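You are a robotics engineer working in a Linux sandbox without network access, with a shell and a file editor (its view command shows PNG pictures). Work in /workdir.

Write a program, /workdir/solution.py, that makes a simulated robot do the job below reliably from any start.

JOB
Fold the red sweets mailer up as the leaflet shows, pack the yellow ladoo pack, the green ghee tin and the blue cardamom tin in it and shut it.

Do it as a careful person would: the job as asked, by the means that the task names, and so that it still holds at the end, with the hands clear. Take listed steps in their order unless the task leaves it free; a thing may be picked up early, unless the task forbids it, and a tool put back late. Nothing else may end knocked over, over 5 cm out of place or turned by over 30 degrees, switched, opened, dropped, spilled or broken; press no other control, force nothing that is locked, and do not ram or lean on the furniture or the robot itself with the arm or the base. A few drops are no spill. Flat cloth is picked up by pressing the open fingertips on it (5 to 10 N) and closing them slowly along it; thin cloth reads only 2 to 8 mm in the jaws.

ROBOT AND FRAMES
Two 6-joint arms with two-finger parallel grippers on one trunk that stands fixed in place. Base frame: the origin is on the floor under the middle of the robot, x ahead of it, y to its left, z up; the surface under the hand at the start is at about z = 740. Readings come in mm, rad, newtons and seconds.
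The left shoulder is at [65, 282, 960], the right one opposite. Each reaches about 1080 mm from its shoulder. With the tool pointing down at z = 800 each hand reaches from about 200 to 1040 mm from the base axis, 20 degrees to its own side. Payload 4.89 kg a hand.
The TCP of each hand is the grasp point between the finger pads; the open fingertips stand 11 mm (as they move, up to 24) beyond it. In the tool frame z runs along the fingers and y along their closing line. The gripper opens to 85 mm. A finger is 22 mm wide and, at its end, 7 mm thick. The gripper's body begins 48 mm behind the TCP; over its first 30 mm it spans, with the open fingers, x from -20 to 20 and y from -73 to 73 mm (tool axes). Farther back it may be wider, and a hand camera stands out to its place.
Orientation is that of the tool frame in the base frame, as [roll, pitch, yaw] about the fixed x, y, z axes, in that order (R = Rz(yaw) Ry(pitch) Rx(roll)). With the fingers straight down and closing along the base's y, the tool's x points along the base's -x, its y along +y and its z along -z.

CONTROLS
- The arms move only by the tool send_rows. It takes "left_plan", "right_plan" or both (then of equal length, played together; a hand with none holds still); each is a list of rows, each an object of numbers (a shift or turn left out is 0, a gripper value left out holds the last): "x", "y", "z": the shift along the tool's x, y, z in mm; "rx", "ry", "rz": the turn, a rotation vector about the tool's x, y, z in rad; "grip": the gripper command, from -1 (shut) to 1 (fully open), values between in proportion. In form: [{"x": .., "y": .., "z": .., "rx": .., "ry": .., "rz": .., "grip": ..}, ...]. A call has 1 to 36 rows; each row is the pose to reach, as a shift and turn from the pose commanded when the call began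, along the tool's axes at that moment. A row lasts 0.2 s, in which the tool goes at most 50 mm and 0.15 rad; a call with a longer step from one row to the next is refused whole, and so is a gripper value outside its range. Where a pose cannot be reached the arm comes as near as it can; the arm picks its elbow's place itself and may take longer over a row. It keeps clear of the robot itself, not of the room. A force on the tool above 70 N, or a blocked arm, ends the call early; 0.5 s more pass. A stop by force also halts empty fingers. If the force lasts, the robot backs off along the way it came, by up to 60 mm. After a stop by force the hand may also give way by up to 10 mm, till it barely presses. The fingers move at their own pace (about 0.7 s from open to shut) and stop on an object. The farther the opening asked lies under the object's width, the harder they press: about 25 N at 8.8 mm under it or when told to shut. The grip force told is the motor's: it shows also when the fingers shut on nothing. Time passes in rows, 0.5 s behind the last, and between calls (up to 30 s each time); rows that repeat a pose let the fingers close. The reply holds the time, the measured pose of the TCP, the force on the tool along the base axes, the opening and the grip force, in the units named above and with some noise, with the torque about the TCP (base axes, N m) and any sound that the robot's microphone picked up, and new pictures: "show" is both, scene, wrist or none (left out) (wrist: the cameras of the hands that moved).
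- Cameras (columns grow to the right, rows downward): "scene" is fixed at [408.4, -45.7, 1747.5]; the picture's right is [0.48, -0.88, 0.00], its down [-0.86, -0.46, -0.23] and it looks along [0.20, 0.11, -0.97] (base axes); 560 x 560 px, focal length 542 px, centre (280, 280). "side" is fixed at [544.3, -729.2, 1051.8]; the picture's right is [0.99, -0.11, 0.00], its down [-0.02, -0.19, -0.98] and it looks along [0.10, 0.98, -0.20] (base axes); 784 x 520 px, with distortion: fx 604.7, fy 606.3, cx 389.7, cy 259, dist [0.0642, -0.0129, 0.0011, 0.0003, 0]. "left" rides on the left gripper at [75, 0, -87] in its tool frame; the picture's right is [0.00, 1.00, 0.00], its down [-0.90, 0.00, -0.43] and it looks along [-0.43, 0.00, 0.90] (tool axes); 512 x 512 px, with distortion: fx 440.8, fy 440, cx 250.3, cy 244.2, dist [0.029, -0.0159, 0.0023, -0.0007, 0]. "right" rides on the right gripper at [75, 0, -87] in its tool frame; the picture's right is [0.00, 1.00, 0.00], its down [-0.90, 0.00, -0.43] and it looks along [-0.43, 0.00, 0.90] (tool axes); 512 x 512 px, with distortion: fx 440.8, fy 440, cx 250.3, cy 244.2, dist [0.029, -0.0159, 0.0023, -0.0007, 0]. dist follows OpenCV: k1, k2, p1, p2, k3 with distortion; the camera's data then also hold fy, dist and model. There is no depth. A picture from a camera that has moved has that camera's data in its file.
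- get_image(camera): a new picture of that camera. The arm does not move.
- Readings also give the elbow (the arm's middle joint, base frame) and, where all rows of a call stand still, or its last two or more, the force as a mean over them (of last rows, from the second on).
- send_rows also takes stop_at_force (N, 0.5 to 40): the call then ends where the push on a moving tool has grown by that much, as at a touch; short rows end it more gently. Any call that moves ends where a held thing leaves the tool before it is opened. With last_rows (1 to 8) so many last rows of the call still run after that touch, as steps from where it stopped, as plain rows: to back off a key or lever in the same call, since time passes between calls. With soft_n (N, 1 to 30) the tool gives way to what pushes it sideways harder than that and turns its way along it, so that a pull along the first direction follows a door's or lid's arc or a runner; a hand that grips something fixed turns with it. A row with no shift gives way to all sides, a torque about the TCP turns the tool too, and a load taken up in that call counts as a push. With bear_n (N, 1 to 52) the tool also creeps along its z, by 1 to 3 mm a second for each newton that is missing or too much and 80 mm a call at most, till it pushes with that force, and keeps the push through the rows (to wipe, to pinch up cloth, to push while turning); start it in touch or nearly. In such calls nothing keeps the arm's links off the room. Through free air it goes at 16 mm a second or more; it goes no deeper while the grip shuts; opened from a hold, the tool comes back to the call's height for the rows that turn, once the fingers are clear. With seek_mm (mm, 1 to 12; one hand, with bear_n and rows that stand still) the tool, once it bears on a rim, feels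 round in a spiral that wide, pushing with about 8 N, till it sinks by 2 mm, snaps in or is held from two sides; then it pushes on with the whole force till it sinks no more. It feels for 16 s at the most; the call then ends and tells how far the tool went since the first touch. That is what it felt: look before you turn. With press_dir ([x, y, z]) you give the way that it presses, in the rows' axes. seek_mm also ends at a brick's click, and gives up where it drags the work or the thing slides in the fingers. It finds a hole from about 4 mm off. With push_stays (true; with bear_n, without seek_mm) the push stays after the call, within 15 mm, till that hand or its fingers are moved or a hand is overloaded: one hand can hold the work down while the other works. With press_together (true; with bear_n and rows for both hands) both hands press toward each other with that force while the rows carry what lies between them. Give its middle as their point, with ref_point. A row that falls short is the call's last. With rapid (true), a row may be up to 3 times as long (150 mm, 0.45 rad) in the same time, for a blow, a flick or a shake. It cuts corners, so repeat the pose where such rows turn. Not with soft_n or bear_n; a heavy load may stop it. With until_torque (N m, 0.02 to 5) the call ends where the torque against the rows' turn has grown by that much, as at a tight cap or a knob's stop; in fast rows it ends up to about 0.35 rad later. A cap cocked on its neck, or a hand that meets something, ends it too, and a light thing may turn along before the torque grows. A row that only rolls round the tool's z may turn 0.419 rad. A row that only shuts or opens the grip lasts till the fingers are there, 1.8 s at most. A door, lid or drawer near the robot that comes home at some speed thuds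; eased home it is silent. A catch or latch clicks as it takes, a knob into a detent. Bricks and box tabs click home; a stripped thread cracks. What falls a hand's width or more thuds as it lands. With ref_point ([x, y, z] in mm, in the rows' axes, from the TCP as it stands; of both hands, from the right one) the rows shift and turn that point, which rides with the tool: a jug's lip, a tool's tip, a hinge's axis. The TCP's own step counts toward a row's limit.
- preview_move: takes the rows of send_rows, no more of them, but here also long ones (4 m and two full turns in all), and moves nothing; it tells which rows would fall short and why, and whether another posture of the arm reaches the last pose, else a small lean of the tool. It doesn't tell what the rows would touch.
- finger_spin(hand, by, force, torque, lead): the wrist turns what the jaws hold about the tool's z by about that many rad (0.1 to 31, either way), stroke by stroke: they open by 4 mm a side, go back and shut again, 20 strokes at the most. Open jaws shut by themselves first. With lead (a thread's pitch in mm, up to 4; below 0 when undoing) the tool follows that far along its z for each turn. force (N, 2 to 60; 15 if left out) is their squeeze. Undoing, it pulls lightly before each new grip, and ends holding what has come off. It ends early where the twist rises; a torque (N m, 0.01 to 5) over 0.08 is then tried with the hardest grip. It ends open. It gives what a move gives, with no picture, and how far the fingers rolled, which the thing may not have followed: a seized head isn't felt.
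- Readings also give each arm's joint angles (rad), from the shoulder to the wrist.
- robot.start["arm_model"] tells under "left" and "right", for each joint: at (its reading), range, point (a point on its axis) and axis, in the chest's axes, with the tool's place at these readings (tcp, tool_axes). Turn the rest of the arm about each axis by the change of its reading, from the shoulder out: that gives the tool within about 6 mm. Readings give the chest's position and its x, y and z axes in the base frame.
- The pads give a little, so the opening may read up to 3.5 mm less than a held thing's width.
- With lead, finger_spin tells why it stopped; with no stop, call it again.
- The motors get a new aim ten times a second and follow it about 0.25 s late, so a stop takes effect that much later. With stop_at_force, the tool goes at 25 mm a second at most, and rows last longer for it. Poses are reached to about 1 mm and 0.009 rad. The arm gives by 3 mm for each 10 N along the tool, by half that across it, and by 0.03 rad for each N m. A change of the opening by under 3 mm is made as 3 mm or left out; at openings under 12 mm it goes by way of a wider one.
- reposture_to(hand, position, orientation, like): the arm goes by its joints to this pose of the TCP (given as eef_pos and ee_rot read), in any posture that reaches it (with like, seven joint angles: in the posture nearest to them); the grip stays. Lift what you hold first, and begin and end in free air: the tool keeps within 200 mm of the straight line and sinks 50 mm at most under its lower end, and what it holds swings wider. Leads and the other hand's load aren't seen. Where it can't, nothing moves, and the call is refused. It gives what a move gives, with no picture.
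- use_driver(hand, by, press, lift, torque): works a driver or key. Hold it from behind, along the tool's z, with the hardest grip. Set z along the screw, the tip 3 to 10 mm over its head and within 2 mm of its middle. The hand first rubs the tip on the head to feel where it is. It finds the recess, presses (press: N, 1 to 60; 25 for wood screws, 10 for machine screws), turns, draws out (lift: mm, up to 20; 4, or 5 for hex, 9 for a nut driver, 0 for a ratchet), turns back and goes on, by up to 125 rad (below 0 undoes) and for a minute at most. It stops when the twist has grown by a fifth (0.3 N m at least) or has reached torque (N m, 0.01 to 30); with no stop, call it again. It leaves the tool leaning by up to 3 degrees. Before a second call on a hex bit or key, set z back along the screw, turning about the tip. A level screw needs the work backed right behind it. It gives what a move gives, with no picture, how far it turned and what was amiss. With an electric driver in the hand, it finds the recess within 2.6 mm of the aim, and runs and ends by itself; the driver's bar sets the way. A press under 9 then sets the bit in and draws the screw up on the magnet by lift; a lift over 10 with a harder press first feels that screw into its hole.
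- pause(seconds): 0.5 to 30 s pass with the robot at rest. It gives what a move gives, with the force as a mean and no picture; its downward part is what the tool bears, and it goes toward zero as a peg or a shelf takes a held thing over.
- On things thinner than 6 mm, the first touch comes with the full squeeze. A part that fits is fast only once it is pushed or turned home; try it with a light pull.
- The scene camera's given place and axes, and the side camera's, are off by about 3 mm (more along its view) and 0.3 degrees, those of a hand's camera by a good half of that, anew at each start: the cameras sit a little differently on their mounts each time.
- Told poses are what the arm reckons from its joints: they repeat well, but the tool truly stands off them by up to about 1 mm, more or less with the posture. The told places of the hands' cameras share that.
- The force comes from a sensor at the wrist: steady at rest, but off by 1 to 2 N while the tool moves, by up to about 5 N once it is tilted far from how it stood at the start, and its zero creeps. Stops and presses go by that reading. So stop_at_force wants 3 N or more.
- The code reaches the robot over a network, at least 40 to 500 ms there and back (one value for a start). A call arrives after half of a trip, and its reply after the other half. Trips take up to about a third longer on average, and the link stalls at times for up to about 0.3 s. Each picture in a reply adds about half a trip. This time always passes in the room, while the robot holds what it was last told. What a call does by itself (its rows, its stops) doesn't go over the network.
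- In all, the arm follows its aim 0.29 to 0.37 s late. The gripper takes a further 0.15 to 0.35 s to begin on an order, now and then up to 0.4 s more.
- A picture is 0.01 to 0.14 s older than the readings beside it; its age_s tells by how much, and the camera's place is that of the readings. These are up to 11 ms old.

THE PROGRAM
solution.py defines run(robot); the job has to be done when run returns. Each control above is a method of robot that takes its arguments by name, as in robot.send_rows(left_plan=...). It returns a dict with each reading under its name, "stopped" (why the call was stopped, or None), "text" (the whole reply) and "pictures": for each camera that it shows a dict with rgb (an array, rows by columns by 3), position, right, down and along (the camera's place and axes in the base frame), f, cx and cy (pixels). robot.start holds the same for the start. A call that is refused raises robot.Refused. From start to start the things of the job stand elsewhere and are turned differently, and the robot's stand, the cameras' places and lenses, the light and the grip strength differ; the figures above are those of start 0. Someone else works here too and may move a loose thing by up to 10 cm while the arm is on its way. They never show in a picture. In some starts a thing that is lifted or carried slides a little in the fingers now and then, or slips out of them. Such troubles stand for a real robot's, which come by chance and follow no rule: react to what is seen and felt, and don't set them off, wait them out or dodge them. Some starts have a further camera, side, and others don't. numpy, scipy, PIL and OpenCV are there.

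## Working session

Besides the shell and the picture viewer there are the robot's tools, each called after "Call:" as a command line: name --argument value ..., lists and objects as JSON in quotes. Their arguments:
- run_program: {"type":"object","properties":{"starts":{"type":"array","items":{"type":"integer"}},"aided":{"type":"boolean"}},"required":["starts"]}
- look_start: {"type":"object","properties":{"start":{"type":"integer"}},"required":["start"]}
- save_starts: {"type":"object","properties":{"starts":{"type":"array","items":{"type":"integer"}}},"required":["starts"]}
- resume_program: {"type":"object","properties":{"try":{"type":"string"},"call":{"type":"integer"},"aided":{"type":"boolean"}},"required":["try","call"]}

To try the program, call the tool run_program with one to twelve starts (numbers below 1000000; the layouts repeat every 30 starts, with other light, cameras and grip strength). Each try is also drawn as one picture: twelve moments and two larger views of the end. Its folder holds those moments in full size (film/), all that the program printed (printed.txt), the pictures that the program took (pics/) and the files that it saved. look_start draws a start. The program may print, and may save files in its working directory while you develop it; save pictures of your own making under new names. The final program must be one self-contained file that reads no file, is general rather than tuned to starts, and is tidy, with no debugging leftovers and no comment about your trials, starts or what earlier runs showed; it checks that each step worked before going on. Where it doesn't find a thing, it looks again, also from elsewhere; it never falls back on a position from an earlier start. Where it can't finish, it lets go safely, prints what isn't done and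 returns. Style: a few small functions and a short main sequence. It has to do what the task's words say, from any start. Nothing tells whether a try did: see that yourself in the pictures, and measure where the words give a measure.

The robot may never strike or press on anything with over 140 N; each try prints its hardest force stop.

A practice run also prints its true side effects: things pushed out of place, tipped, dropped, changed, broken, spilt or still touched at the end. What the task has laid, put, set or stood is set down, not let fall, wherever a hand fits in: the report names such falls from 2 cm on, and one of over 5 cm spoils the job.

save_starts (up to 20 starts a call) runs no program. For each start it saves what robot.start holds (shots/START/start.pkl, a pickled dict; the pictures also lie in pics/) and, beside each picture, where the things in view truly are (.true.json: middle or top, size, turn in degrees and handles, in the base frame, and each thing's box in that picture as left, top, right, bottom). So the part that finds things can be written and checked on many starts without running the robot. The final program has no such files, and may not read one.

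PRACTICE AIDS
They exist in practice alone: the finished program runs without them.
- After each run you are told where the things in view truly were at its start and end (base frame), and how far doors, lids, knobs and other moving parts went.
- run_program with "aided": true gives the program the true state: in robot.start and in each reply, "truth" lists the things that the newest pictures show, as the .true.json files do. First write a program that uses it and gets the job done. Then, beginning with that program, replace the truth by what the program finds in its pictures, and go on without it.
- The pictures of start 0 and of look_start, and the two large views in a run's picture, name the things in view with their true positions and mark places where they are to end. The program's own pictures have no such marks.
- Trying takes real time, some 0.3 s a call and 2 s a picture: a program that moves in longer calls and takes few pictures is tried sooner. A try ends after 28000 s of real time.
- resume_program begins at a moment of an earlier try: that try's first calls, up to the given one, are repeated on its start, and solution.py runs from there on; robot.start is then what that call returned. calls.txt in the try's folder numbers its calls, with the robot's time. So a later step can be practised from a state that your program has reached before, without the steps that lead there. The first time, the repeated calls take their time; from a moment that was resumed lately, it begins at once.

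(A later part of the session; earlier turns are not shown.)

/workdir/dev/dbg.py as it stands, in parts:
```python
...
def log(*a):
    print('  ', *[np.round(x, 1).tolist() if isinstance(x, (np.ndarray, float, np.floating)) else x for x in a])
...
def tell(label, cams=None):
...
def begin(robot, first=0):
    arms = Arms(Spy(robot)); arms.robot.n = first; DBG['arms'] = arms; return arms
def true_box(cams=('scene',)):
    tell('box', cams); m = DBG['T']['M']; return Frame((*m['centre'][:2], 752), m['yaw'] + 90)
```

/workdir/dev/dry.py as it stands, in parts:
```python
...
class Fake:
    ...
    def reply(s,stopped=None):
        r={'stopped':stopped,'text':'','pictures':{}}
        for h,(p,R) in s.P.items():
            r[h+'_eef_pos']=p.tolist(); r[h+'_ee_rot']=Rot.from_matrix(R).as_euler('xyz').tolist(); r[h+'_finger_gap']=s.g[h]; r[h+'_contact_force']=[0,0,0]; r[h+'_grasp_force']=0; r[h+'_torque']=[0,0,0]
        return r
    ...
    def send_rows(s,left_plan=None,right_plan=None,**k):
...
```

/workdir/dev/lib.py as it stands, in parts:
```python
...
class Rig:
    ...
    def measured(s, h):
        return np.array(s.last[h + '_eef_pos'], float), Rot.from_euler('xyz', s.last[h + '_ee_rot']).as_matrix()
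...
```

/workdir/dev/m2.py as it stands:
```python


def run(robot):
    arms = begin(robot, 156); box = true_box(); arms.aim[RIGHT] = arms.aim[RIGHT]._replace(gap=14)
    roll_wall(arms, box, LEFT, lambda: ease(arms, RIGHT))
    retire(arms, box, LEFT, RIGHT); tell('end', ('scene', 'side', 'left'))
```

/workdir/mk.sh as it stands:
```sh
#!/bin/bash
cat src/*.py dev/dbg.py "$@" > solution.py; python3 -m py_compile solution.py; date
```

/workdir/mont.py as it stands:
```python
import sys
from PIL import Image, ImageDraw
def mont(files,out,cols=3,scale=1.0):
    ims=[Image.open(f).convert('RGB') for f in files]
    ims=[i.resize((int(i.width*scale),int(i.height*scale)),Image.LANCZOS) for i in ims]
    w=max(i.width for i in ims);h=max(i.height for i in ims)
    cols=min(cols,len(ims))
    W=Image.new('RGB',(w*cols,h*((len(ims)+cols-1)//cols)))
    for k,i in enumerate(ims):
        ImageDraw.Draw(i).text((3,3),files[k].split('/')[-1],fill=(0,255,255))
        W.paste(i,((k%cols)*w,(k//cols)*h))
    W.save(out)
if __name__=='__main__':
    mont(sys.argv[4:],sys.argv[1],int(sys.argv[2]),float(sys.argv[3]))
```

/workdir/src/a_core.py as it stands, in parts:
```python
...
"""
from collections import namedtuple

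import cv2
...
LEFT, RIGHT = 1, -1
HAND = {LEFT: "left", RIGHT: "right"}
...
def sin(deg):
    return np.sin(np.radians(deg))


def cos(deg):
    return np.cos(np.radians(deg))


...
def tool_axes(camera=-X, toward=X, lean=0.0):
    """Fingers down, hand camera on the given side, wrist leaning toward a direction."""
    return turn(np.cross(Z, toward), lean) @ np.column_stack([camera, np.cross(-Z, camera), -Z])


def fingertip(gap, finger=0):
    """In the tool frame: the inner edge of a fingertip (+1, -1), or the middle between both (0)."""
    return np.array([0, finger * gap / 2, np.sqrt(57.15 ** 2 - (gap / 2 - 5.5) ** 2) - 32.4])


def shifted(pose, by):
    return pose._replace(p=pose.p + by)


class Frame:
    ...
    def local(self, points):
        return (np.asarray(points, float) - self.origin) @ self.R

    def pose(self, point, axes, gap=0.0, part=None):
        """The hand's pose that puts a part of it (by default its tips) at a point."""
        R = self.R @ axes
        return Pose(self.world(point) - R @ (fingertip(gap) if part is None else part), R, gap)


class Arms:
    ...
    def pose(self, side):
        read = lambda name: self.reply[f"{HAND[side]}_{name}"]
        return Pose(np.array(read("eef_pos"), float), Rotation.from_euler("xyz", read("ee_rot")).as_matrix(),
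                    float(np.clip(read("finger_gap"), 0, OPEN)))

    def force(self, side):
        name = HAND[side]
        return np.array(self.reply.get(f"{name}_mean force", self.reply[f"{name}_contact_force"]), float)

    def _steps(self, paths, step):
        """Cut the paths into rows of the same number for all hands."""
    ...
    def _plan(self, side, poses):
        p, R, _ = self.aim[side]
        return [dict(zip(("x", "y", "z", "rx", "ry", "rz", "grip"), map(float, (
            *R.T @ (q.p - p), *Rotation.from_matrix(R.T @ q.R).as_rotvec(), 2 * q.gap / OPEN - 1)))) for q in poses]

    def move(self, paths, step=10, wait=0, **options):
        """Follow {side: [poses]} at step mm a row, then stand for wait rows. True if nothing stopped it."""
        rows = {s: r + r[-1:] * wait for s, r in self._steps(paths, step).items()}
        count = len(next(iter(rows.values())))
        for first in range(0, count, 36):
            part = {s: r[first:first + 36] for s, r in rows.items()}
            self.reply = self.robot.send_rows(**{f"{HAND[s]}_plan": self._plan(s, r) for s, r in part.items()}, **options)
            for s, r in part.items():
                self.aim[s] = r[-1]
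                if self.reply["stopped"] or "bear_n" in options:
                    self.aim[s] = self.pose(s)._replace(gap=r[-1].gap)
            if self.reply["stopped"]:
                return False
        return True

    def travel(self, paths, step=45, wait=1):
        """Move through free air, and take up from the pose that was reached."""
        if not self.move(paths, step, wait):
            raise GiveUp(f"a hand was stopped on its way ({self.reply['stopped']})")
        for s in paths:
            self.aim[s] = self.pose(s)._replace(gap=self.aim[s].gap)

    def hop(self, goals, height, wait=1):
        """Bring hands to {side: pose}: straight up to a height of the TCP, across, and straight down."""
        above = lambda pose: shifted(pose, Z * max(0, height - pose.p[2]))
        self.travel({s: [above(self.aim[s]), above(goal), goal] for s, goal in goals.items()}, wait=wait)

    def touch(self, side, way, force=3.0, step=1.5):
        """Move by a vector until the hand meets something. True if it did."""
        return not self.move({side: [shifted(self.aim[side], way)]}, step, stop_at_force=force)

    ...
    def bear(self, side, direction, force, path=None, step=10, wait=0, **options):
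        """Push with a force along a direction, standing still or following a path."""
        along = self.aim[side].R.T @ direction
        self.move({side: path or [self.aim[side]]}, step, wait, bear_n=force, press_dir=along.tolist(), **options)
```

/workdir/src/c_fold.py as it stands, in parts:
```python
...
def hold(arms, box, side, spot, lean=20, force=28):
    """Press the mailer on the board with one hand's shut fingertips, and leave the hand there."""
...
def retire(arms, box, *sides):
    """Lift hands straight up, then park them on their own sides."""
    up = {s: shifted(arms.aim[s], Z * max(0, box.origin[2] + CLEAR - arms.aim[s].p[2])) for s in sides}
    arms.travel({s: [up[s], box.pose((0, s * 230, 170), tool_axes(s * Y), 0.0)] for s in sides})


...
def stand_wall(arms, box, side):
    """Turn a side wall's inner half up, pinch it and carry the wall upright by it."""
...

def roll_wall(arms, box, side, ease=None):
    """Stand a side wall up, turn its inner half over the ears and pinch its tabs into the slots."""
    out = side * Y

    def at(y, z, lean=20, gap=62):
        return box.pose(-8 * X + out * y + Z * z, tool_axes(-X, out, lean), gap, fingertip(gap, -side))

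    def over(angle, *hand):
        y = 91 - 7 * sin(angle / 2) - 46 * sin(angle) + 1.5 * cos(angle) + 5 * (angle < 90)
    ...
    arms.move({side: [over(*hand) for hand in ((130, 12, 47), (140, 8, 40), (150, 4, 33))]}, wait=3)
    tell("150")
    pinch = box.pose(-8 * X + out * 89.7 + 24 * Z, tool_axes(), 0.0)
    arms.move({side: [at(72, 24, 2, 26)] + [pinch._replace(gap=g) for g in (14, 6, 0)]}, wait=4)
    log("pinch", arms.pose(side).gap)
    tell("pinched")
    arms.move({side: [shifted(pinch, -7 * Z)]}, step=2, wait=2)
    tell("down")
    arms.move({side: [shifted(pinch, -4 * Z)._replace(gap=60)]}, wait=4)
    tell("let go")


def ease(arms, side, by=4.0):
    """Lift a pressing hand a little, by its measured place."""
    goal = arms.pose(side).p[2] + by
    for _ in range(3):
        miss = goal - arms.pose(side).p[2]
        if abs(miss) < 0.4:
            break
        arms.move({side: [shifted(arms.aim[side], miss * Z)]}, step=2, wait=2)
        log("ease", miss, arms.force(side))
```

Call:
resume_program --try "028_start0" --call 156 --aided true

```text
start 0: the program ran to its end; ended at 267 s after 32 calls; force stops 0; side effects: none; picture: runs/029_start0/film.png
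truly, at the start (base frame, mm): red sweets mailer middle [600.0, 219.0, 753.0], turned -89.0 degrees; yellow ladoo pack middle [768.0, -110.0, 770.0], turned 34.0 degrees; red sweets mailer inside top [604.0, 219.0, 755.0], turned -89.0 degrees; green ghee tin middle [697.0, 12.0, 770.0], turned 160.0 degrees; blue cardamom tin middle [580.0, -134.0, 767.0], turned -45.0 degrees; red sweets mailer left front ear middle [508.0, 333.0, 753.0], turned to -0.0 degrees (shut 90.0, open 0.0); red sweets mailer front wall middle [509.0, 217.0, 753.0], turned to 0.0 degrees (shut 90.0, open 0.0); red sweets mailer left outer wall middle [597.0, 344.0, 753.0], turned to 0.0 degrees (shut 90.0, open 0.0); red sweets mailer left wall top middle [597.0, 378.0, 753.0], turned to -0.0 degrees (shut 90.0, open 0.0); red sweets mailer left inner wall middle [596.0, 413.0, 753.0], turned to -0.0 degrees (shut 90.0, open 0.0); red sweets mailer left back ear middle [687.0, 336.0, 753.0], turned to 0.0 degrees (shut 90.0, open 0.0); red sweets mailer back wall middle [690.0, 220.0, 753.0], turned to -0.0 degrees (shut 90.0, open 0.0); red sweets mailer right front ear middle [512.0, 101.0, 753.0], turned to -0.0 degrees (shut 90.0, open 0.0); red sweets mailer right outer wall middle [602.0, 94.0, 753.0], turned to 0.0 degrees (shut 90.0, open 0.0); pale packing board middle [684.0, 145.0, 746.0], turned -89.0 degrees; red sweets mailer right inner wall middle [603.0, 24.0, 753.0], turned to -0.0 degrees (shut 90.0, open 0.0)
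truly, at the end (base frame, mm): red sweets mailer middle [610.0, 241.0, 784.0], turned -89.0 degrees; yellow ladoo pack middle [768.0, -111.0, 770.0], turned 34.0 degrees; red sweets mailer inside top [615.0, 242.0, 783.0], turned -89.0 degrees; green ghee tin middle [706.0, 13.0, 770.0], turned 160.0 degrees; blue cardamom tin middle [580.0, -134.0, 767.0], turned -45.0 degrees; red sweets mailer left wall top middle [636.0, 374.0, 829.0], turned to 37.8 degrees (shut 90.0, open 0.0); red sweets mailer left inner wall middle [646.0, 347.0, 844.0], turned to 63.1 degrees (shut 90.0, open 0.0); red sweets mailer left front ear middle [591.0, 332.0, 838.0], turned to 88.0 degrees (shut 90.0, open 0.0); red sweets mailer right inner wall middle [613.0, 47.0, 785.0], turned to -0.0 degrees (shut 90.0, open 0.0); red sweets mailer left outer wall middle [622.0, 355.0, 805.0], turned to 51.6 degrees (shut 90.0, open 0.0); red sweets mailer right wall top middle [612.0, 82.0, 785.0], turned to -0.0 degrees (shut 90.0, open 0.0); red sweets mailer right front ear middle [593.0, 154.0, 838.0], turned to 95.0 degrees (shut 90.0, open 0.0); red sweets mailer right outer wall middle [612.0, 116.0, 785.0], turned to 0.3 degrees (shut 90.0, open 0.0); red sweets mailer left back ear middle [682.0, 334.0, 786.0], turned to 85.0 degrees (shut 90.0, open 0.0); red sweets mailer right back ear middle [684.0, 151.0, 787.0], turned to 88.1 degrees (shut 90.0, open 0.0); red sweets mailer front wall middle [567.0, 241.0, 845.0], turned to 71.9 degrees (shut 90.0, open 0.0)
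truly, parts that move: red sweets mailer left front ear turns from 90 (shut) to 0 (open) degrees: -0 at the start, -0 to 96 on the way, 88 at the end; red sweets mailer front wall turns from 90 (shut) to 0 (open) degrees: 0 at the start, 0 to 92.3 on the way, 71.9 at the end; red sweets mailer left outer wall turns from 90 (shut) to 0 (open) degrees: 0 at the start, 0 to 90.4 on the way, 51.6 at the end; red sweets mailer left wall top turns from 90 (shut) to 0 (open) degrees: -0 at the start, -0 to 67.4 on the way, 37.8 at the end; red sweets mailer left inner wall turns from 90 (shut) to 0 (open) degrees: -0 at the start, -0 to 112.6 on the way, 63.1 at the end; red sweets mailer left back ear turns from 90 (shut) to 0 (open) degrees: 0 at the start, 0 to 90 on the way, 85 at the end; red sweets mailer back wall turns from 90 (shut) to 0 (open) degrees: -0 at the start, -0 to 92.3 on the way, 92.3 at the end; red sweets mailer right front ear turns from 90 (shut) to 0 (open) degrees: -0 at the start, -0 to 96 on the way, 95 at the end
[157] box: M[609,217,755] y-84.0 t1 bw=92 fw=92 liw=18 lwt=7 rbe=91 rfe=96 row=2 | L[0,0,1] R[0,2,25]
[161] stood: M[609,217,755] y-84.0 t1 lfe=96 liw=20 low=78 lwt=9 rbe=91 rfe=96 row=2 | L[0,2,2] R[0,2,25]
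[164] 80: M[609,217,753] y-84.0 t0 lbe=90 lfe=96 liw=43 low=90 lwt=34 rbe=91 rfe=96 | L[1,0,4] R[0,3,25]
   ease 4.0 [1.5, 2.7, 17.9]
   ease 4.0 [0.5, 2.6, 12.3]
   ease 3.9 [-0.1, 1.2, 6.2]
[169] eased: M[609,217,753] y-84.0 t0 lbe=90 lfe=96 liw=43 low=90 lwt=34 rbe=88 rfe=93 | L[-1,-1,4] R[0,1,6]
[172] 120: M[609,217,753] y-84.0 t0 fw=91 lbe=90 lfe=96 liw=55 low=90 lwt=61 rbe=89 rfe=94 | L[0,0,3] R[0,0,7]
[175] 150: M[609,216,753] y-84.0 t0 fw=91 lbe=90 lfe=96 liw=81 low=90 lwt=67 rbe=90 rfe=95 | L[0,2,3] R[0,0,7]
   msg[176]: stopped in row 2 (left hand): the held thing left the tool; the commanded pose is now the measured one
   pinch 14.0
[178] pinched: M[609,215,753] y-84.0 t0 lbe=90 lfe=90 liw=111 low=90 lwt=67 rbe=90 rfe=96 | L[0,-3,-1] R[-1,1,3]
[181] down: M[609,216,753] y-84.0 t0 lbe=90 lfe=90 liw=113 low=90 lwt=67 rbe=90 rfe=95 | L[0,-7,15] R[-1,1,3]
[184] let go: M[609,216,753] y-84.0 t0 lbe=89 lfe=89 liw=93 low=87 lwt=55 rbe=90 rfe=95 | L[1,-1,1] R[-1,1,4]
[188] end: M[610,241,784] y-89.0 t31 fw=72 lbe=85 lfe=88 liw=63 low=52 lwt=38 rbe=88 rfe=95 | L[0,-1,1] R[-1,1,0]
```

```bash
cd /workdir
python3 - <<'E'
s=open('src/a_core.py').read()
a=s.index('    def move(self'); b=s.index('    def travel(')
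s=s[:a]+'''    def move(self, paths, step=10, wait=0, carrying=False, **options):
        """Follow {side: [poses]} at step mm a row, then stand for wait rows. True if nothing stopped it."""
        rows = {s: r + r[-1:] * wait for s, r in self._steps(paths, step).items()}
        while any(rows.values()):
            part = {s: r[:36] for s, r in rows.items()}
            self.reply = self.robot.send_rows(**{f"{HAND[s]}_plan": self._plan(s, r) for s, r in part.items()}, **options)
            stop = self.reply["stopped"]
            for s, r in part.items():
                self.aim[s] = self.pose(s)._replace(gap=r[-1].gap) if stop or "bear_n" in options else r[-1]
            if stop and (carrying or "left the tool" not in stop):
                return False
            done = int(re.search(r"stopped in row (\\d+)", self.reply["text"]).group(1)) if stop else 36
            rows = {s: r[done:] for s, r in rows.items()}
            if stop and any(rows.values()):
                rows = self._steps(rows, step)
        return True

'''+s[b:]
s=s.replace("from collections import namedtuple\n","import re\nfrom collections import namedtuple\n")
open('src/a_core.py','w').write(s)
s=open('src/c_fold.py').read()
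a=s.index('def ease(')
s=s[:a]+'''def ease(arms, side, by=3.5):
    """Lift a pressing hand a little, by its measured place."""
    goal, slack = arms.pose(side).p[2] + by, arms.force(side)[2] / 1.7
    for _ in range(4):
        miss = goal - arms.pose(side).p[2]
        if abs(miss) < 0.5:
            break
        arms.move({side: [shifted(arms.aim[side], (miss + slack) * Z)]}, step=4, wait=2)
        slack = 0
        log("ease", miss, arms.force(side))
'''
s=s.replace('''    arms.move({side: [shifted(pinch, -4 * Z)._replace(gap=60)]}, wait=4)
    tell("let go")''','''    arms.move({side: [shifted(pinch, -17 * Z)]}, step=2, wait=2)
    tell("down")
    arms.move({side: [shifted(pinch, -4 * Z)._replace(gap=40)]}, wait=4)
    tell("let go")''')
open('src/c_fold.py','w').write(s)
E
sed -i "s/    retire(arms, box, LEFT, RIGHT); tell('end'.*/    tell('end', ('scene', 'side', 'left', 'right'))/" dev/m2.py; ./mk.sh dev/m2.py
```

```text
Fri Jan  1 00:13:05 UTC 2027
```

Call:
resume_program --try "028_start0" --call 156 --aided true

```text
start 0: the program ran to its end; ended at 266 s after 35 calls; force stops 0; side effects: mailer right front ear is still touched; mailer right back ear is still touched; mailer left inner is still touched; picture: runs/030_start0/film.png
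truly, at the start (base frame, mm): red sweets mailer middle [600.0, 219.0, 753.0], turned -89.0 degrees; yellow ladoo pack middle [768.0, -110.0, 770.0], turned 34.0 degrees; red sweets mailer inside top [604.0, 219.0, 755.0], turned -89.0 degrees; green ghee tin middle [697.0, 12.0, 770.0], turned 160.0 degrees; blue cardamom tin middle [580.0, -134.0, 767.0], turned -45.0 degrees; red sweets mailer left front ear middle [508.0, 333.0, 753.0], turned to -0.0 degrees (shut 90.0, open 0.0); red sweets mailer front wall middle [509.0, 217.0, 753.0], turned to 0.0 degrees (shut 90.0, open 0.0); red sweets mailer left outer wall middle [597.0, 344.0, 753.0], turned to 0.0 degrees (shut 90.0, open 0.0); red sweets mailer left wall top middle [597.0, 378.0, 753.0], turned to -0.0 degrees (shut 90.0, open 0.0); red sweets mailer left inner wall middle [596.0, 413.0, 753.0], turned to -0.0 degrees (shut 90.0, open 0.0); red sweets mailer left back ear middle [687.0, 336.0, 753.0], turned to 0.0 degrees (shut 90.0, open 0.0); red sweets mailer back wall middle [690.0, 220.0, 753.0], turned to -0.0 degrees (shut 90.0, open 0.0); red sweets mailer right front ear middle [512.0, 101.0, 753.0], turned to -0.0 degrees (shut 90.0, open 0.0); red sweets mailer right outer wall middle [602.0, 94.0, 753.0], turned to 0.0 degrees (shut 90.0, open 0.0); pale packing board middle [684.0, 145.0, 746.0], turned -89.0 degrees; red sweets mailer right inner wall middle [603.0, 24.0, 753.0], turned to -0.0 degrees (shut 90.0, open 0.0)
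truly, at the end (base frame, mm): red sweets mailer middle [609.0, 222.0, 753.0], turned -84.0 degrees; yellow ladoo pack middle [768.0, -111.0, 770.0], turned 34.0 degrees; red sweets mailer inside top [613.0, 222.0, 755.0], turned -84.0 degrees; green ghee tin middle [707.0, 13.0, 770.0], turned 160.0 degrees; blue cardamom tin middle [580.0, -134.0, 767.0], turned -45.0 degrees; red sweets mailer left inner wall middle [601.0, 295.0, 790.0], turned to 66.6 degrees (shut 90.0, open 0.0); red sweets mailer left outer wall middle [599.0, 316.0, 785.0], turned to 88.5 degrees (shut 90.0, open 0.0); red sweets mailer left wall top middle [599.0, 313.0, 817.0], turned to 86.8 degrees (shut 90.0, open 0.0); red sweets mailer left front ear middle [567.0, 308.0, 783.0], turned to 89.5 degrees (shut 90.0, open 0.0); red sweets mailer right back ear middle [651.0, 134.0, 784.0], turned to 84.8 degrees (shut 90.0, open 0.0); red sweets mailer right front ear middle [586.0, 129.0, 783.0], turned to 90.7 degrees (shut 90.0, open 0.0); red sweets mailer right outer wall middle [622.0, 98.0, 754.0], turned to 0.4 degrees (shut 90.0, open 0.0); red sweets mailer right lid wing middle [699.0, 125.0, 871.0], turned to 0.0 degrees (shut 90.0, open 0.0); red sweets mailer right wall top middle [625.0, 63.0, 754.0], turned to -0.0 degrees (shut 90.0, open 0.0); red sweets mailer front wall middle [550.0, 216.0, 785.0], turned to 90.8 degrees (shut 90.0, open 0.0); pale packing board middle [685.0, 145.0, 746.0], turned -89.0 degrees
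truly, parts that move: red sweets mailer left front ear turns from 90 (shut) to 0 (open) degrees: -0 at the start, -0 to 96 on the way, 89.5 at the end; red sweets mailer front wall turns from 90 (shut) to 0 (open) degrees: 0 at the start, 0 to 92.3 on the way, 90.8 at the end; red sweets mailer left outer wall turns from 90 (shut) to 0 (open) degrees: 0 at the start, 0 to 90.4 on the way, 88.5 at the end; red sweets mailer left wall top turns from 90 (shut) to 0 (open) degrees: -0 at the start, -0 to 97.8 on the way, 86.8 at the end; red sweets mailer left inner wall turns from 90 (shut) to 0 (open) degrees: -0 at the start, -0 to 74.5 on the way, 66.6 at the end; red sweets mailer left back ear turns from 90 (shut) to 0 (open) degrees: 0 at the start, 0 to 90 on the way, 89.5 at the end; red sweets mailer back wall turns from 90 (shut) to 0 (open) degrees: -0 at the start, -0 to 92.3 on the way, 92.3 at the end; red sweets mailer right front ear turns from 90 (shut) to 0 (open) degrees: -0 at the start, -0 to 96.2 on the way, 90.7 at the end
[157] box: M[609,217,755] y-84.0 t1 bw=92 fw=92 liw=18 lwt=7 rbe=91 rfe=96 row=2 | L[0,0,1] R[0,2,25]
[161] stood: M[609,217,755] y-84.0 t1 lfe=96 liw=21 low=78 lwt=9 rbe=91 rfe=96 row=2 | L[-1,1,2] R[1,2,25]
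[164] 80: M[609,217,754] y-84.0 t0 lbe=90 lfe=96 liw=42 low=90 lwt=36 rbe=91 rfe=96 | L[0,1,4] R[0,3,25]
   ease 3.5 [-0.5, -0.4, 3.5]
   ease -2.8 [-0.3, 0.4, 5.8]
   ease -1.4 [-0.4, 0.3, 6.5]
[169] eased: M[609,217,753] y-84.0 t0 lbe=90 lfe=96 liw=42 low=90 lwt=36 rbe=89 rfe=94 | L[-1,1,4] R[0,0,6]
[172] 120: M[609,217,753] y-84.0 t0 fw=90 lbe=90 lfe=96 liw=48 low=90 lwt=66 rbe=89 rfe=94 | L[0,0,3] R[-1,0,6]
[175] 150: M[609,215,753] y-84.0 t0 fw=90 lbe=90 lfe=91 liw=48 low=89 lwt=98 rbe=91 rfe=96 | L[0,0,3] R[-1,1,5]
   pinch 21.2
[178] pinched: M[608,222,754] y-84.0 t0 fw=91 lbe=90 lfe=90 liw=72 low=89 lwt=91 rbe=85 rfe=91 | L[0,-3,2] R[-1,0,6]
[181] down: M[609,222,753] y-84.0 t0 fw=90 lbe=90 lfe=90 liw=73 low=89 lwt=90 rbe=85 rfe=91 | L[-5,0,18] R[0,1,5]
[184] down: M[609,222,753] y-84.0 t0 fw=90 lbe=90 lfe=90 liw=74 low=89 lwt=90 rbe=85 rfe=91 | L[-10,0,40] R[-1,1,5]
[187] let go: M[609,222,753] y-84.0 t0 fw=91 lbe=90 lfe=90 liw=67 low=88 lwt=87 rbe=85 rfe=91 | L[0,-1,0] R[-1,0,5]
[191] end: M[609,222,753] y-84.0 t0 fw=91 lbe=90 lfe=90 liw=67 low=88 lwt=87 rbe=85 rfe=91 | L[0,-1,0] R[-1,0,5]
```

```bash
cd /workdir; cat > dev/m2.py <<'E'


def run(robot):
    arms = begin(robot, 175); box = true_box(); arms.aim[RIGHT] = arms.aim[RIGHT]._replace(gap=14)
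    arms.aim[LEFT] = arms.aim[LEFT]._replace(gap=33)
    side = LEFT; out = Y
    P = lambda gap, z=6.5, y=95.2: box.pose(out * (y - gap / 2) + z * Z, tool_axes(), gap)
    arms.move({side: [P(42, 24), P(44, 6.5)]}, step=6, wait=2); tell('low')
    for g in (36, 30, 24, 18, 10):
        arms.move({side: [P(g)]}, wait=3); log(arms.pose(side).gap, arms.reply['left_grasp_force']); tell(g)
    arms.move({side: [P(10)._replace(gap=0)]}, wait=4); log(arms.pose(side).gap, arms.reply['left_grasp_force']); tell('shut')
    arms.move({side: [P(10)._replace(gap=30)]}, wait=4); tell('open')
    tell('end', ('scene', 'side', 'left', 'right'))
E
./mk.sh dev/m2.py
```

```text
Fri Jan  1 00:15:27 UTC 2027
```

Call:
resume_program --try "030_start0" --call 175 --aided true

```text
start 0: the program ran to its end; ended at 274 s after 29 calls; force stops 0; side effects: mailer right front ear is still touched; mailer right back ear is still touched; picture: runs/031_start0/film.png
truly, at the start (base frame, mm): red sweets mailer middle [600.0, 219.0, 753.0], turned -89.0 degrees; yellow ladoo pack middle [768.0, -110.0, 770.0], turned 34.0 degrees; red sweets mailer inside top [604.0, 219.0, 755.0], turned -89.0 degrees; green ghee tin middle [697.0, 12.0, 770.0], turned 160.0 degrees; blue cardamom tin middle [580.0, -134.0, 767.0], turned -45.0 degrees; red sweets mailer left front ear middle [508.0, 333.0, 753.0], turned to -0.0 degrees (shut 90.0, open 0.0); red sweets mailer front wall middle [509.0, 217.0, 753.0], turned to 0.0 degrees (shut 90.0, open 0.0); red sweets mailer left outer wall middle [597.0, 344.0, 753.0], turned to 0.0 degrees (shut 90.0, open 0.0); red sweets mailer left wall top middle [597.0, 378.0, 753.0], turned to -0.0 degrees (shut 90.0, open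 0.0); red sweets mailer left inner wall middle [596.0, 413.0, 753.0], turned to -0.0 degrees (shut 90.0, open 0.0); red sweets mailer left back ear middle [687.0, 336.0, 753.0], turned to 0.0 degrees (shut 90.0, open 0.0); red sweets mailer back wall middle [690.0, 220.0, 753.0], turned to -0.0 degrees (shut 90.0, open 0.0); red sweets mailer right front ear middle [512.0, 101.0, 753.0], turned to -0.0 degrees (shut 90.0, open 0.0); red sweets mailer right outer wall middle [602.0, 94.0, 753.0], turned to 0.0 degrees (shut 90.0, open 0.0); pale packing board middle [684.0, 145.0, 746.0], turned -89.0 degrees; red sweets mailer right inner wall middle [603.0, 24.0, 753.0], turned to -0.0 degrees (shut 90.0, open 0.0)
truly, at the end (base frame, mm): red sweets mailer middle [609.0, 217.0, 753.0], turned -84.0 degrees; yellow ladoo pack middle [768.0, -111.0, 770.0], turned 34.0 degrees; red sweets mailer inside top [613.0, 217.0, 755.0], turned -84.0 degrees; green ghee tin middle [707.0, 13.0, 770.0], turned 160.0 degrees; blue cardamom tin middle [580.0, -134.0, 767.0], turned -45.0 degrees; red sweets mailer left outer wall middle [600.0, 310.0, 785.0], turned to 89.7 degrees (shut 90.0, open 0.0); red sweets mailer left inner wall middle [601.0, 303.0, 787.0], turned to 101.1 degrees (shut 90.0, open 0.0); red sweets mailer left front ear middle [569.0, 303.0, 783.0], turned to 89.6 degrees (shut 90.0, open 0.0); red sweets mailer left wall top middle [601.0, 307.0, 817.0], turned to 78.1 degrees (shut 90.0, open 0.0); red sweets mailer right back ear middle [651.0, 130.0, 784.0], turned to 88.6 degrees (shut 90.0, open 0.0); red sweets mailer right front ear middle [586.0, 126.0, 783.0], turned to 93.8 degrees (shut 90.0, open 0.0); red sweets mailer right outer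 wall middle [621.0, 92.0, 754.0], turned to 0.6 degrees (shut 90.0, open 0.0); red sweets mailer right lid wing middle [699.0, 120.0, 871.0], turned to 0.0 degrees (shut 90.0, open 0.0); red sweets mailer right wall top middle [625.0, 58.0, 754.0], turned to 0.0 degrees (shut 90.0, open 0.0); pale packing board middle [684.0, 145.0, 746.0], turned -89.0 degrees; red sweets mailer front wall middle [551.0, 211.0, 785.0], turned to 90.8 degrees (shut 90.0, open 0.0)
truly, parts that move: red sweets mailer left front ear turns from 90 (shut) to 0 (open) degrees: -0 at the start, -0 to 96 on the way, 89.6 at the end; red sweets mailer front wall turns from 90 (shut) to 0 (open) degrees: 0 at the start, 0 to 92.3 on the way, 90.8 at the end; red sweets mailer left outer wall turns from 90 (shut) to 0 (open) degrees: 0 at the start, 0 to 90.4 on the way, 89.7 at the end; red sweets mailer left wall top turns from 90 (shut) to 0 (open) degrees: -0 at the start, -0 to 98.9 on the way, 78.1 at the end; red sweets mailer left inner wall turns from 90 (shut) to 0 (open) degrees: -0 at the start, -0 to 109.7 on the way, 101.1 at the end; red sweets mailer left back ear turns from 90 (shut) to 0 (open) degrees: 0 at the start, 0 to 90 on the way, 89.5 at the end; red sweets mailer back wall turns from 90 (shut) to 0 (open) degrees: -0 at the start, -0 to 92.3 on the way, 90.2 at the end; red sweets mailer right front ear turns from 90 (shut) to 0 (open) degrees: -0 at the start, -0 to 96.3 on the way, 93.8 at the end
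[176] box: M[609,215,753] y-84.0 t0 fw=90 lbe=90 lfe=91 liw=48 low=89 lwt=98 rbe=91 rfe=96 | L[1,0,3] R[-1,1,6]
[179] low: M[610,215,753] y-84.0 t0 bw=90 fw=90 lbe=90 lfe=90 liw=48 low=90 lwt=99 rbe=91 rfe=96 | L[0,0,3] R[-1,1,5]
   36.4 1.1
[182] 36: M[609,216,755] y-84.0 t1 bw=90 fw=90 lbe=90 lfe=90 liw=56 low=90 lwt=99 rbe=90 rfe=96 | L[0,0,1] R[-1,0,6]
   31.0 3.5
[185] 30: M[609,216,755] y-84.0 t1 bw=90 fw=90 lbe=90 lfe=90 liw=61 low=90 lwt=99 rbe=91 rfe=96 | L[1,-2,1] R[-1,1,5]
   27.4 7.5
[188] 24: M[609,218,755] y-84.0 t1 fw=90 lbe=90 lfe=90 liw=72 low=89 lwt=91 rbe=89 rfe=94 | L[1,-3,2] R[-1,1,5]
   22.0 10.6
[191] 18: M[609,218,755] y-84.0 t1 lbe=90 lfe=90 liw=88 low=89 lwt=80 rbe=88 rfe=93 | L[0,0,2] R[-1,1,5]
   12.2 5.8
[194] 10: M[609,218,754] y-84.0 t0 lbe=90 lfe=90 liw=108 low=90 lwt=70 rbe=87 rfe=92 | L[-1,-1,1] R[-1,1,5]
   9.4 18.7
[197] shut: M[609,217,754] y-84.0 t0 lbe=90 lfe=90 liw=110 low=90 lwt=70 rbe=89 rfe=94 | L[-1,2,0] R[-1,0,5]
[200] open: M[609,217,753] y-84.0 t0 lbe=90 lfe=90 liw=101 low=90 lwt=78 rbe=89 rfe=94 | L[0,0,1] R[-1,0,5]
[204] end: M[609,217,753] y-84.0 t0 fw=91 lbe=90 lfe=90 liw=101 low=90 lwt=78 rbe=89 rfe=94 | L[0,0,1] R[-1,0,5]
```

```bash
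cd /workdir
cat > dev/m2.py <<'E'


def run(robot):
    arms = begin(robot, 200); box = true_box()
    side = LEFT; out = Y
    arms.travel({RIGHT: [shifted(arms.aim[RIGHT], 60 * Z)]}); tell('R off', ('scene', 'left', 'right'))
    arms.travel({LEFT: [shifted(arms.aim[LEFT], 80 * Z), box.pose((0, 86, 80), tool_axes(Y), 0)]}, wait=3)
    arms.touch(side, -16 * Z, 3, step=2.5)
    for f in (10, 20, 35):
        arms.bear(side, -Z, f, wait=10, push_stays=True); log(box.local(arms.pose(side).p)); tell(f)
    arms.travel({LEFT: [shifted(arms.aim[LEFT], 50 * Z), box.pose((-20, 60, 130), tool_axes(-Y, -Y, 15), 0)], RIGHT: [arms.aim[RIGHT], box.pose((0, -250, 170), tool_axes(-Y), 0)]}, wait=3)
    tell('end', ('scene', 'side', 'left', 'right'))
E
./mk.sh dev/m2.py
```

```text
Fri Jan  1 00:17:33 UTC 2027
```

Call:
resume_program --try "031_start0" --call 200 --aided true

```text
start 0: the program ran to its end; ended at 301 s after 21 calls; force stops 0; side effects: none; picture: runs/032_start0/film.png
truly, at the start (base frame, mm): red sweets mailer middle [600.0, 219.0, 753.0], turned -89.0 degrees; yellow ladoo pack middle [768.0, -110.0, 770.0], turned 34.0 degrees; red sweets mailer inside top [604.0, 219.0, 755.0], turned -89.0 degrees; green ghee tin middle [697.0, 12.0, 770.0], turned 160.0 degrees; blue cardamom tin middle [580.0, -134.0, 767.0], turned -45.0 degrees; red sweets mailer left front ear middle [508.0, 333.0, 753.0], turned to -0.0 degrees (shut 90.0, open 0.0); red sweets mailer front wall middle [509.0, 217.0, 753.0], turned to 0.0 degrees (shut 90.0, open 0.0); red sweets mailer left outer wall middle [597.0, 344.0, 753.0], turned to 0.0 degrees (shut 90.0, open 0.0); red sweets mailer left wall top middle [597.0, 378.0, 753.0], turned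 to -0.0 degrees (shut 90.0, open 0.0); red sweets mailer left inner wall middle [596.0, 413.0, 753.0], turned to -0.0 degrees (shut 90.0, open 0.0); red sweets mailer left back ear middle [687.0, 336.0, 753.0], turned to 0.0 degrees (shut 90.0, open 0.0); red sweets mailer back wall middle [690.0, 220.0, 753.0], turned to -0.0 degrees (shut 90.0, open 0.0); red sweets mailer right front ear middle [512.0, 101.0, 753.0], turned to -0.0 degrees (shut 90.0, open 0.0); red sweets mailer right outer wall middle [602.0, 94.0, 753.0], turned to 0.0 degrees (shut 90.0, open 0.0); pale packing board middle [684.0, 145.0, 746.0], turned -89.0 degrees; red sweets mailer right inner wall middle [603.0, 24.0, 753.0], turned to -0.0 degrees (shut 90.0, open 0.0)
truly, at the end (base frame, mm): red sweets mailer middle [609.0, 217.0, 753.0], turned -84.0 degrees; yellow ladoo pack middle [768.0, -111.0, 770.0], turned 34.0 degrees; red sweets mailer inside top [613.0, 218.0, 755.0], turned -84.0 degrees; green ghee tin middle [707.0, 13.0, 770.0], turned 160.0 degrees; blue cardamom tin middle [580.0, -134.0, 767.0], turned -45.0 degrees; red sweets mailer left wall top middle [600.0, 307.0, 816.0], turned to 92.6 degrees (shut 90.0, open 0.0); red sweets mailer left inner wall middle [601.0, 303.0, 785.0], turned to 86.7 degrees (shut 90.0, open 0.0); red sweets mailer left front ear middle [566.0, 304.0, 785.0], turned to 89.5 degrees (shut 90.0, open 0.0); red sweets mailer left outer wall middle [600.0, 310.0, 785.0], turned to 89.5 degrees (shut 90.0, open 0.0); red sweets mailer left lid wing middle [685.0, 331.0, 869.0], turned to 0.0 degrees (shut 90.0, open 0.0); red sweets mailer lid middle [695.0, 226.0, 869.0], turned to -20.7 degrees (shut 90.0, open 0.0); red sweets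 mailer left back ear middle [635.0, 310.0, 785.0], turned to 89.5 degrees (shut 90.0, open 0.0); red sweets mailer front wall middle [549.0, 211.0, 785.0], turned to 87.7 degrees (shut 90.0, open 0.0); red sweets mailer back wall middle [670.0, 223.0, 785.0], turned to 86.4 degrees (shut 90.0, open 0.0); red sweets mailer tuck flap middle [730.0, 229.0, 946.0], turned to -0.0 degrees (shut 90.0, open 0.0); red sweets mailer right front ear middle [584.0, 126.0, 785.0], turned to 93.4 degrees (shut 90.0, open 0.0)
truly, parts that move: red sweets mailer left front ear turns from 90 (shut) to 0 (open) degrees: -0 at the start, -0 to 91.3 on the way, 89.5 at the end; red sweets mailer front wall turns from 90 (shut) to 0 (open) degrees: 0 at the start, 0 to 90.8 on the way, 87.7 at the end; red sweets mailer left outer wall turns from 90 (shut) to 0 (open) degrees: 0 at the start, 0 to 90.4 on the way, 89.5 at the end; red sweets mailer left wall top turns from 90 (shut) to 0 (open) degrees: -0 at the start, -0 to 98.9 on the way, 92.6 at the end; red sweets mailer left inner wall turns from 90 (shut) to 0 (open) degrees: -0 at the start, -0 to 109.7 on the way, 86.7 at the end; red sweets mailer left back ear turns from 90 (shut) to 0 (open) degrees: 0 at the start, 0 to 89.8 on the way, 89.5 at the end; red sweets mailer back wall turns from 90 (shut) to 0 (open) degrees: -0 at the start, -0 to 90.2 on the way, 86.4 at the end; red sweets mailer right front ear turns from 90 (shut) to 0 (open) degrees: -0 at the start, -0 to 96.3 on the way, 93.4 at the end
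[201] box: M[609,217,753] y-84.0 t0 fw=91 lfe=90 liw=101 low=90 lwt=78 rbe=89 rfe=94 | L[0,0,1] R[-1,0,5]
[205] R off: M[609,217,753] y-84.0 t0 bw=83 fw=83 lfe=90 liw=101 low=90 lwt=79 lid=-21 rbe=88 rfe=93 | L[0,0,1] R[-1,1,-1]
   msg[208]: heard: click, click
   [-1.5, 86.1, 90.6]
[210] 10: M[609,217,753] y-84.0 t0 bw=86 fw=88 lbe=90 lfe=90 liw=99 low=90 lwt=80 lid=-21 rbe=88 rfe=93 | L[-2,0,9] R[0,1,-1]
   [-1.3, 85.8, 89.5]
[213] 20: M[609,217,753] y-84.0 t0 bw=86 fw=88 lbe=90 lfe=90 liw=91 low=90 lwt=89 rbe=88 rfe=93 | L[-3,-2,19] R[0,1,-1]
   [-1.1, 85.7, 89.0]
[216] 35: M[609,217,754] y-84.0 t0 bw=86 fw=88 lbe=90 lfe=90 liw=87 low=90 lwt=94 rbe=88 rfe=93 | L[-6,-2,33] R[0,1,-1]
[221] end: M[609,217,753] y-84.0 t0 bw=86 fw=88 lbe=90 lfe=90 liw=87 low=90 lwt=93 lid=-21 rfe=93 | L[0,-1,0] R[-1,1,-1]
```

```bash
cd /workdir
python3 - <<'E'
s=open('src/c_fold.py').read()
a=s.index('def roll_wall('); b=s.index('def ease(')
s=s[:a]+'''def roll_wall(arms, box, side, halfway=None):
    """Turn the inner half of a standing side wall over the ears, and pinch it down to its slots."""
    out = side * Y

    def at(y, z, lean=20, gap=62):
        return box.pose(out * y + Z * z, tool_axes(-X, out, lean), gap, fingertip(gap, -side))

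    def over(angle, *hand):
        y = 91 - 7 * sin(angle / 2) - 46 * sin(angle) + 1.5 * cos(angle) + 5 * (angle < 90)
        return at(y, 64.5 + 7 * cos(angle / 2) + 46 * cos(angle) + 1.5 * sin(angle), *hand)

    def pinch(gap, z=6.5):
        return at(95.2 - gap, z, 0, gap)

    arms.hop({side: at(185, 92)}, box.origin[2] + 165, wait=0)
    arms.move({side: [at(140, 98), at(115, 108)] + [over(a) for a in range(0, 81, 10)]}, step=15, wait=1)
    tell("80")
    if halfway:
        halfway()
    down = [over(*hand) for hand in ((90,), (100,), (110, 18, 58), (120, 15, 53), (130, 12, 47), (140, 8, 42))]
    arms.move({side: down + [pinch(40, 22), pinch(44)]}, step=8, wait=1)
    tell("low")
    arms.move({side: [pinch(gap) for gap in (37, 30, 23, 16, 10) for _ in range(3)] + [pinch(10)._replace(gap=0)]}, wait=3)
    log("pinch", arms.pose(side).gap)
    tell("pinched")
    arms.move({side: [pinch(10)._replace(gap=26)]}, wait=3)
    tell("let go")
    ridge = box.pose(out * 86 + 76 * Z, tool_axes())
    arms.travel({side: [shifted(arms.aim[side], 72 * Z)] + [ridge] * 4})
    arms.touch(side, -14 * Z, 3, step=2.5)
    arms.bear(side, -Z, 22, wait=8)
    log("ridge", box.local(arms.pose(side).p) - Z * fingertip(0)[2])
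    tell("pressed")


'''+s[b:]
s=s.replace("def ease(arms, side, by=3.5):","def ease(arms, side, by=5):")
open('src/c_fold.py','w').write(s)
E
cat > dev/m2.py <<'E'


def run(robot):
    arms = begin(robot, 221); box = true_box()
    import __main__
    globals()['CAMS'] = ('scene', 'right')
    retire(arms, box, LEFT)
    hold(arms, box, LEFT, (0, 22), 20)
    stand_wall(arms, box, RIGHT)
    roll_wall(arms, box, RIGHT)
    retire(arms, box, LEFT, RIGHT)
    tell('end', ('scene', 'side', 'left', 'right'))
E
./mk.sh dev/m2.py
```

```text
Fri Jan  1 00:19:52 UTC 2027
```

Call:
resume_program --try "032_start0" --call 221 --aided true

```text
start 0: the program crashed; ended at 348 s after 31 calls; force stops 1, the hardest at 70 N; side effects: mailer is still touched; mailer right inner is still touched; picture: runs/033_start0/film.png
truly, at the start (base frame, mm): red sweets mailer middle [600.0, 219.0, 753.0], turned -89.0 degrees; yellow ladoo pack middle [768.0, -110.0, 770.0], turned 34.0 degrees; red sweets mailer inside top [604.0, 219.0, 755.0], turned -89.0 degrees; green ghee tin middle [697.0, 12.0, 770.0], turned 160.0 degrees; blue cardamom tin middle [580.0, -134.0, 767.0], turned -45.0 degrees; red sweets mailer left front ear middle [508.0, 333.0, 753.0], turned to -0.0 degrees (shut 90.0, open 0.0); red sweets mailer front wall middle [509.0, 217.0, 753.0], turned to 0.0 degrees (shut 90.0, open 0.0); red sweets mailer left outer wall middle [597.0, 344.0, 753.0], turned to 0.0 degrees (shut 90.0, open 0.0); red sweets mailer left wall top middle [597.0, 378.0, 753.0], turned to -0.0 degrees (shut 90.0, open 0.0); red sweets mailer left inner wall middle [596.0, 413.0, 753.0], turned to -0.0 degrees (shut 90.0, open 0.0); red sweets mailer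 left back ear middle [687.0, 336.0, 753.0], turned to 0.0 degrees (shut 90.0, open 0.0); red sweets mailer back wall middle [690.0, 220.0, 753.0], turned to -0.0 degrees (shut 90.0, open 0.0); red sweets mailer right front ear middle [512.0, 101.0, 753.0], turned to -0.0 degrees (shut 90.0, open 0.0); red sweets mailer right outer wall middle [602.0, 94.0, 753.0], turned to 0.0 degrees (shut 90.0, open 0.0); pale packing board middle [684.0, 145.0, 746.0], turned -89.0 degrees; red sweets mailer right inner wall middle [603.0, 24.0, 753.0], turned to -0.0 degrees (shut 90.0, open 0.0)
truly, at the end (base frame, mm): red sweets mailer middle [608.0, 218.0, 753.0], turned -85.0 degrees; yellow ladoo pack middle [768.0, -111.0, 770.0], turned 34.0 degrees; red sweets mailer inside top [612.0, 218.0, 755.0], turned -85.0 degrees; green ghee tin middle [707.0, 13.0, 770.0], turned 160.0 degrees; blue cardamom tin middle [580.0, -134.0, 767.0], turned -45.0 degrees; red sweets mailer right inner wall middle [621.0, 78.0, 840.0], turned to 16.3 degrees (shut 90.0, open 0.0); red sweets mailer left inner wall middle [600.0, 304.0, 785.0], turned to 86.7 degrees (shut 90.0, open 0.0); red sweets mailer left outer wall middle [599.0, 311.0, 785.0], turned to 89.5 degrees (shut 90.0, open 0.0); red sweets mailer right wall top middle [620.0, 85.0, 807.0], turned to 9.8 degrees (shut 90.0, open 0.0); red sweets mailer front wall middle [548.0, 212.0, 785.0], turned to 87.7 degrees (shut 90.0, open 0.0); red sweets mailer back wall middle [669.0, 223.0, 785.0], turned to 86.5 degrees (shut 90.0, open 0.0); red sweets mailer left front ear middle [566.0, 304.0, 785.0], turned to 89.5 degrees (shut 90.0, open 0.0); red sweets mailer left wall top middle [600.0, 307.0, 816.0], turned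 to 92.6 degrees (shut 90.0, open 0.0); red sweets mailer right lid wing middle [704.0, 121.0, 869.0], turned to 0.0 degrees (shut 90.0, open 0.0); red sweets mailer right outer wall middle [618.0, 106.0, 779.0], turned to 53.2 degrees (shut 90.0, open 0.0); red sweets mailer right back ear middle [651.0, 131.0, 785.0], turned to 89.3 degrees (shut 90.0, open 0.0)
truly, parts that move: red sweets mailer left front ear turns from 90 (shut) to 0 (open) degrees: -0 at the start, -0 to 89.8 on the way, 89.5 at the end; red sweets mailer front wall turns from 90 (shut) to 0 (open) degrees: 0 at the start, 0 to 90.8 on the way, 87.7 at the end; red sweets mailer left outer wall turns from 90 (shut) to 0 (open) degrees: 0 at the start, 0 to 89.7 on the way, 89.5 at the end; red sweets mailer left wall top turns from 90 (shut) to 0 (open) degrees: -0 at the start, -0 to 93.7 on the way, 92.6 at the end; red sweets mailer left inner wall turns from 90 (shut) to 0 (open) degrees: -0 at the start, -0 to 101.3 on the way, 86.7 at the end; red sweets mailer left back ear turns from 90 (shut) to 0 (open) degrees: 0 at the start, 0 to 0 on the way, 0 at the end; red sweets mailer back wall turns from 90 (shut) to 0 (open) degrees: -0 at the start, -0 to 86.5 on the way, 86.5 at the end; red sweets mailer right front ear turns from 90 (shut) to 0 (open) degrees: -0 at the start, -0 to 93.8 on the way, 93.4 at the end
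[222] box: M[609,217,753] y-84.0 t0 bw=86 fw=88 lfe=90 liw=87 low=90 lwt=93 lid=-21 rfe=93 | L[1,-1,0] R[-1,1,-1]
   loosen 5.3 [-0.3, 2.6, -0.1]
[234] lifted: M[609,217,753] y-84.0 t0 bw=86 fw=88 lfe=90 liw=87 low=90 lwt=93 rbe=88 rfe=93 riw=26 rwt=23 | L[-1,0,28] R[0,-4,2]
[238] loose: M[609,217,753] y-84.0 t0 bw=86 fw=88 lfe=90 liw=87 low=90 lwt=93 rbe=88 rfe=93 riw=8 rwt=7 | L[-2,0,29] R[-1,0,0]
[241] hooked: M[609,218,753] y-84.0 t0 bw=86 fw=88 lfe=90 liw=87 low=90 lwt=93 rbe=88 rfe=93 riw=22 row=11 rwt=21 | L[-1,0,29] R[-1,-2,0]
   gap 3.2
[244] pinched: M[609,217,753] y-84.0 t0 bw=86 fw=88 lfe=90 liw=87 low=90 lwt=93 rbe=88 rfe=93 riw=33 row=10 rwt=21 | L[-2,0,29] R[0,8,0]
[247] 45: M[609,216,755] y-85.0 t1 bw=86 fw=88 lfe=90 liw=87 low=90 lwt=93 rbe=88 riw=23 row=49 rwt=14 | L[-4,-3,30] R[0,6,-10]
[250] 87: M[609,217,758] y-85.0 t3 bw=86 fw=88 lfe=90 liw=87 low=90 lwt=93 rbe=89 rfe=93 riw=11 row=88 rwt=7 | L[-3,-2,28] R[0,-1,-9]
   msg[252]: stopped in row 3 (left hand): the force on the tool passed its limit at 70 N (the readings are from after the stop); the commanded pose is now the measured one
Traceback (most recent call last):
  File "solution.py", line 423, in run
    stand_wall(arms, box, RIGHT)
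    ~~~~~~~~~~^^^^^^^^^^^^^^^^^^
  File "solution.py", line 333, in stand_wall
    let_go(arms, side, 30, 40)
    ~~~~~~^^^^^^^^^^^^^^^^^^^^
  File "solution.py", line 306, in let_go
    arms.move({side: [opened]}, wait=3)
    ~~~~~~~~~^^^^^^^^^^^^^^^^^^^^^^^^^^
  File "solution.py", line 118, in move
    self.reply = self.robot.send_rows(**{f"{HAND[s]}_plan": self._plan(s, r) for s, r in part.items()}, **options)
                 ~~~~~~~~~~~~~~~~~~~~^^^^^^^^^^^^^^^^^^^^^^^^^^^^^^^^^^^^^^^^^^^^^^^^^^^^^^^^^^^^^^^^^^^^^^^^^^^^^
  File "solution.py", line 398, in g
    if 'passed its limit' in str(r.get('stopped')): raise GiveUp('force stop')
                                                    ^^^^^^^^^^^^^^^^^^^^^^^^^^
<run_path>.GiveUp: force stop
```

```bash
cd /workdir; ls runs/033_start0/film; tail -8 runs/033_start0/calls.txt; python3 mont.py v/m.png 3 0.9 $(ls runs/033_start0/film/*.png | tail -3)
```

```text
00_273s.png
01_287s.png
02_301s.png
03_319s.png
04_328s.png
05_332s.png
06_332s.png
07_334s.png
08_337s.png
09_340s.png
10_344s.png
11_348s.png
245 340.1 s send_rows
246 340.2 s get_image
247 340.3 s get_image
248 343.9 s send_rows
249 344.0 s get_image
250 344.2 s get_image
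251 347.0 s send_rows
252 348.1 s send_rows
```

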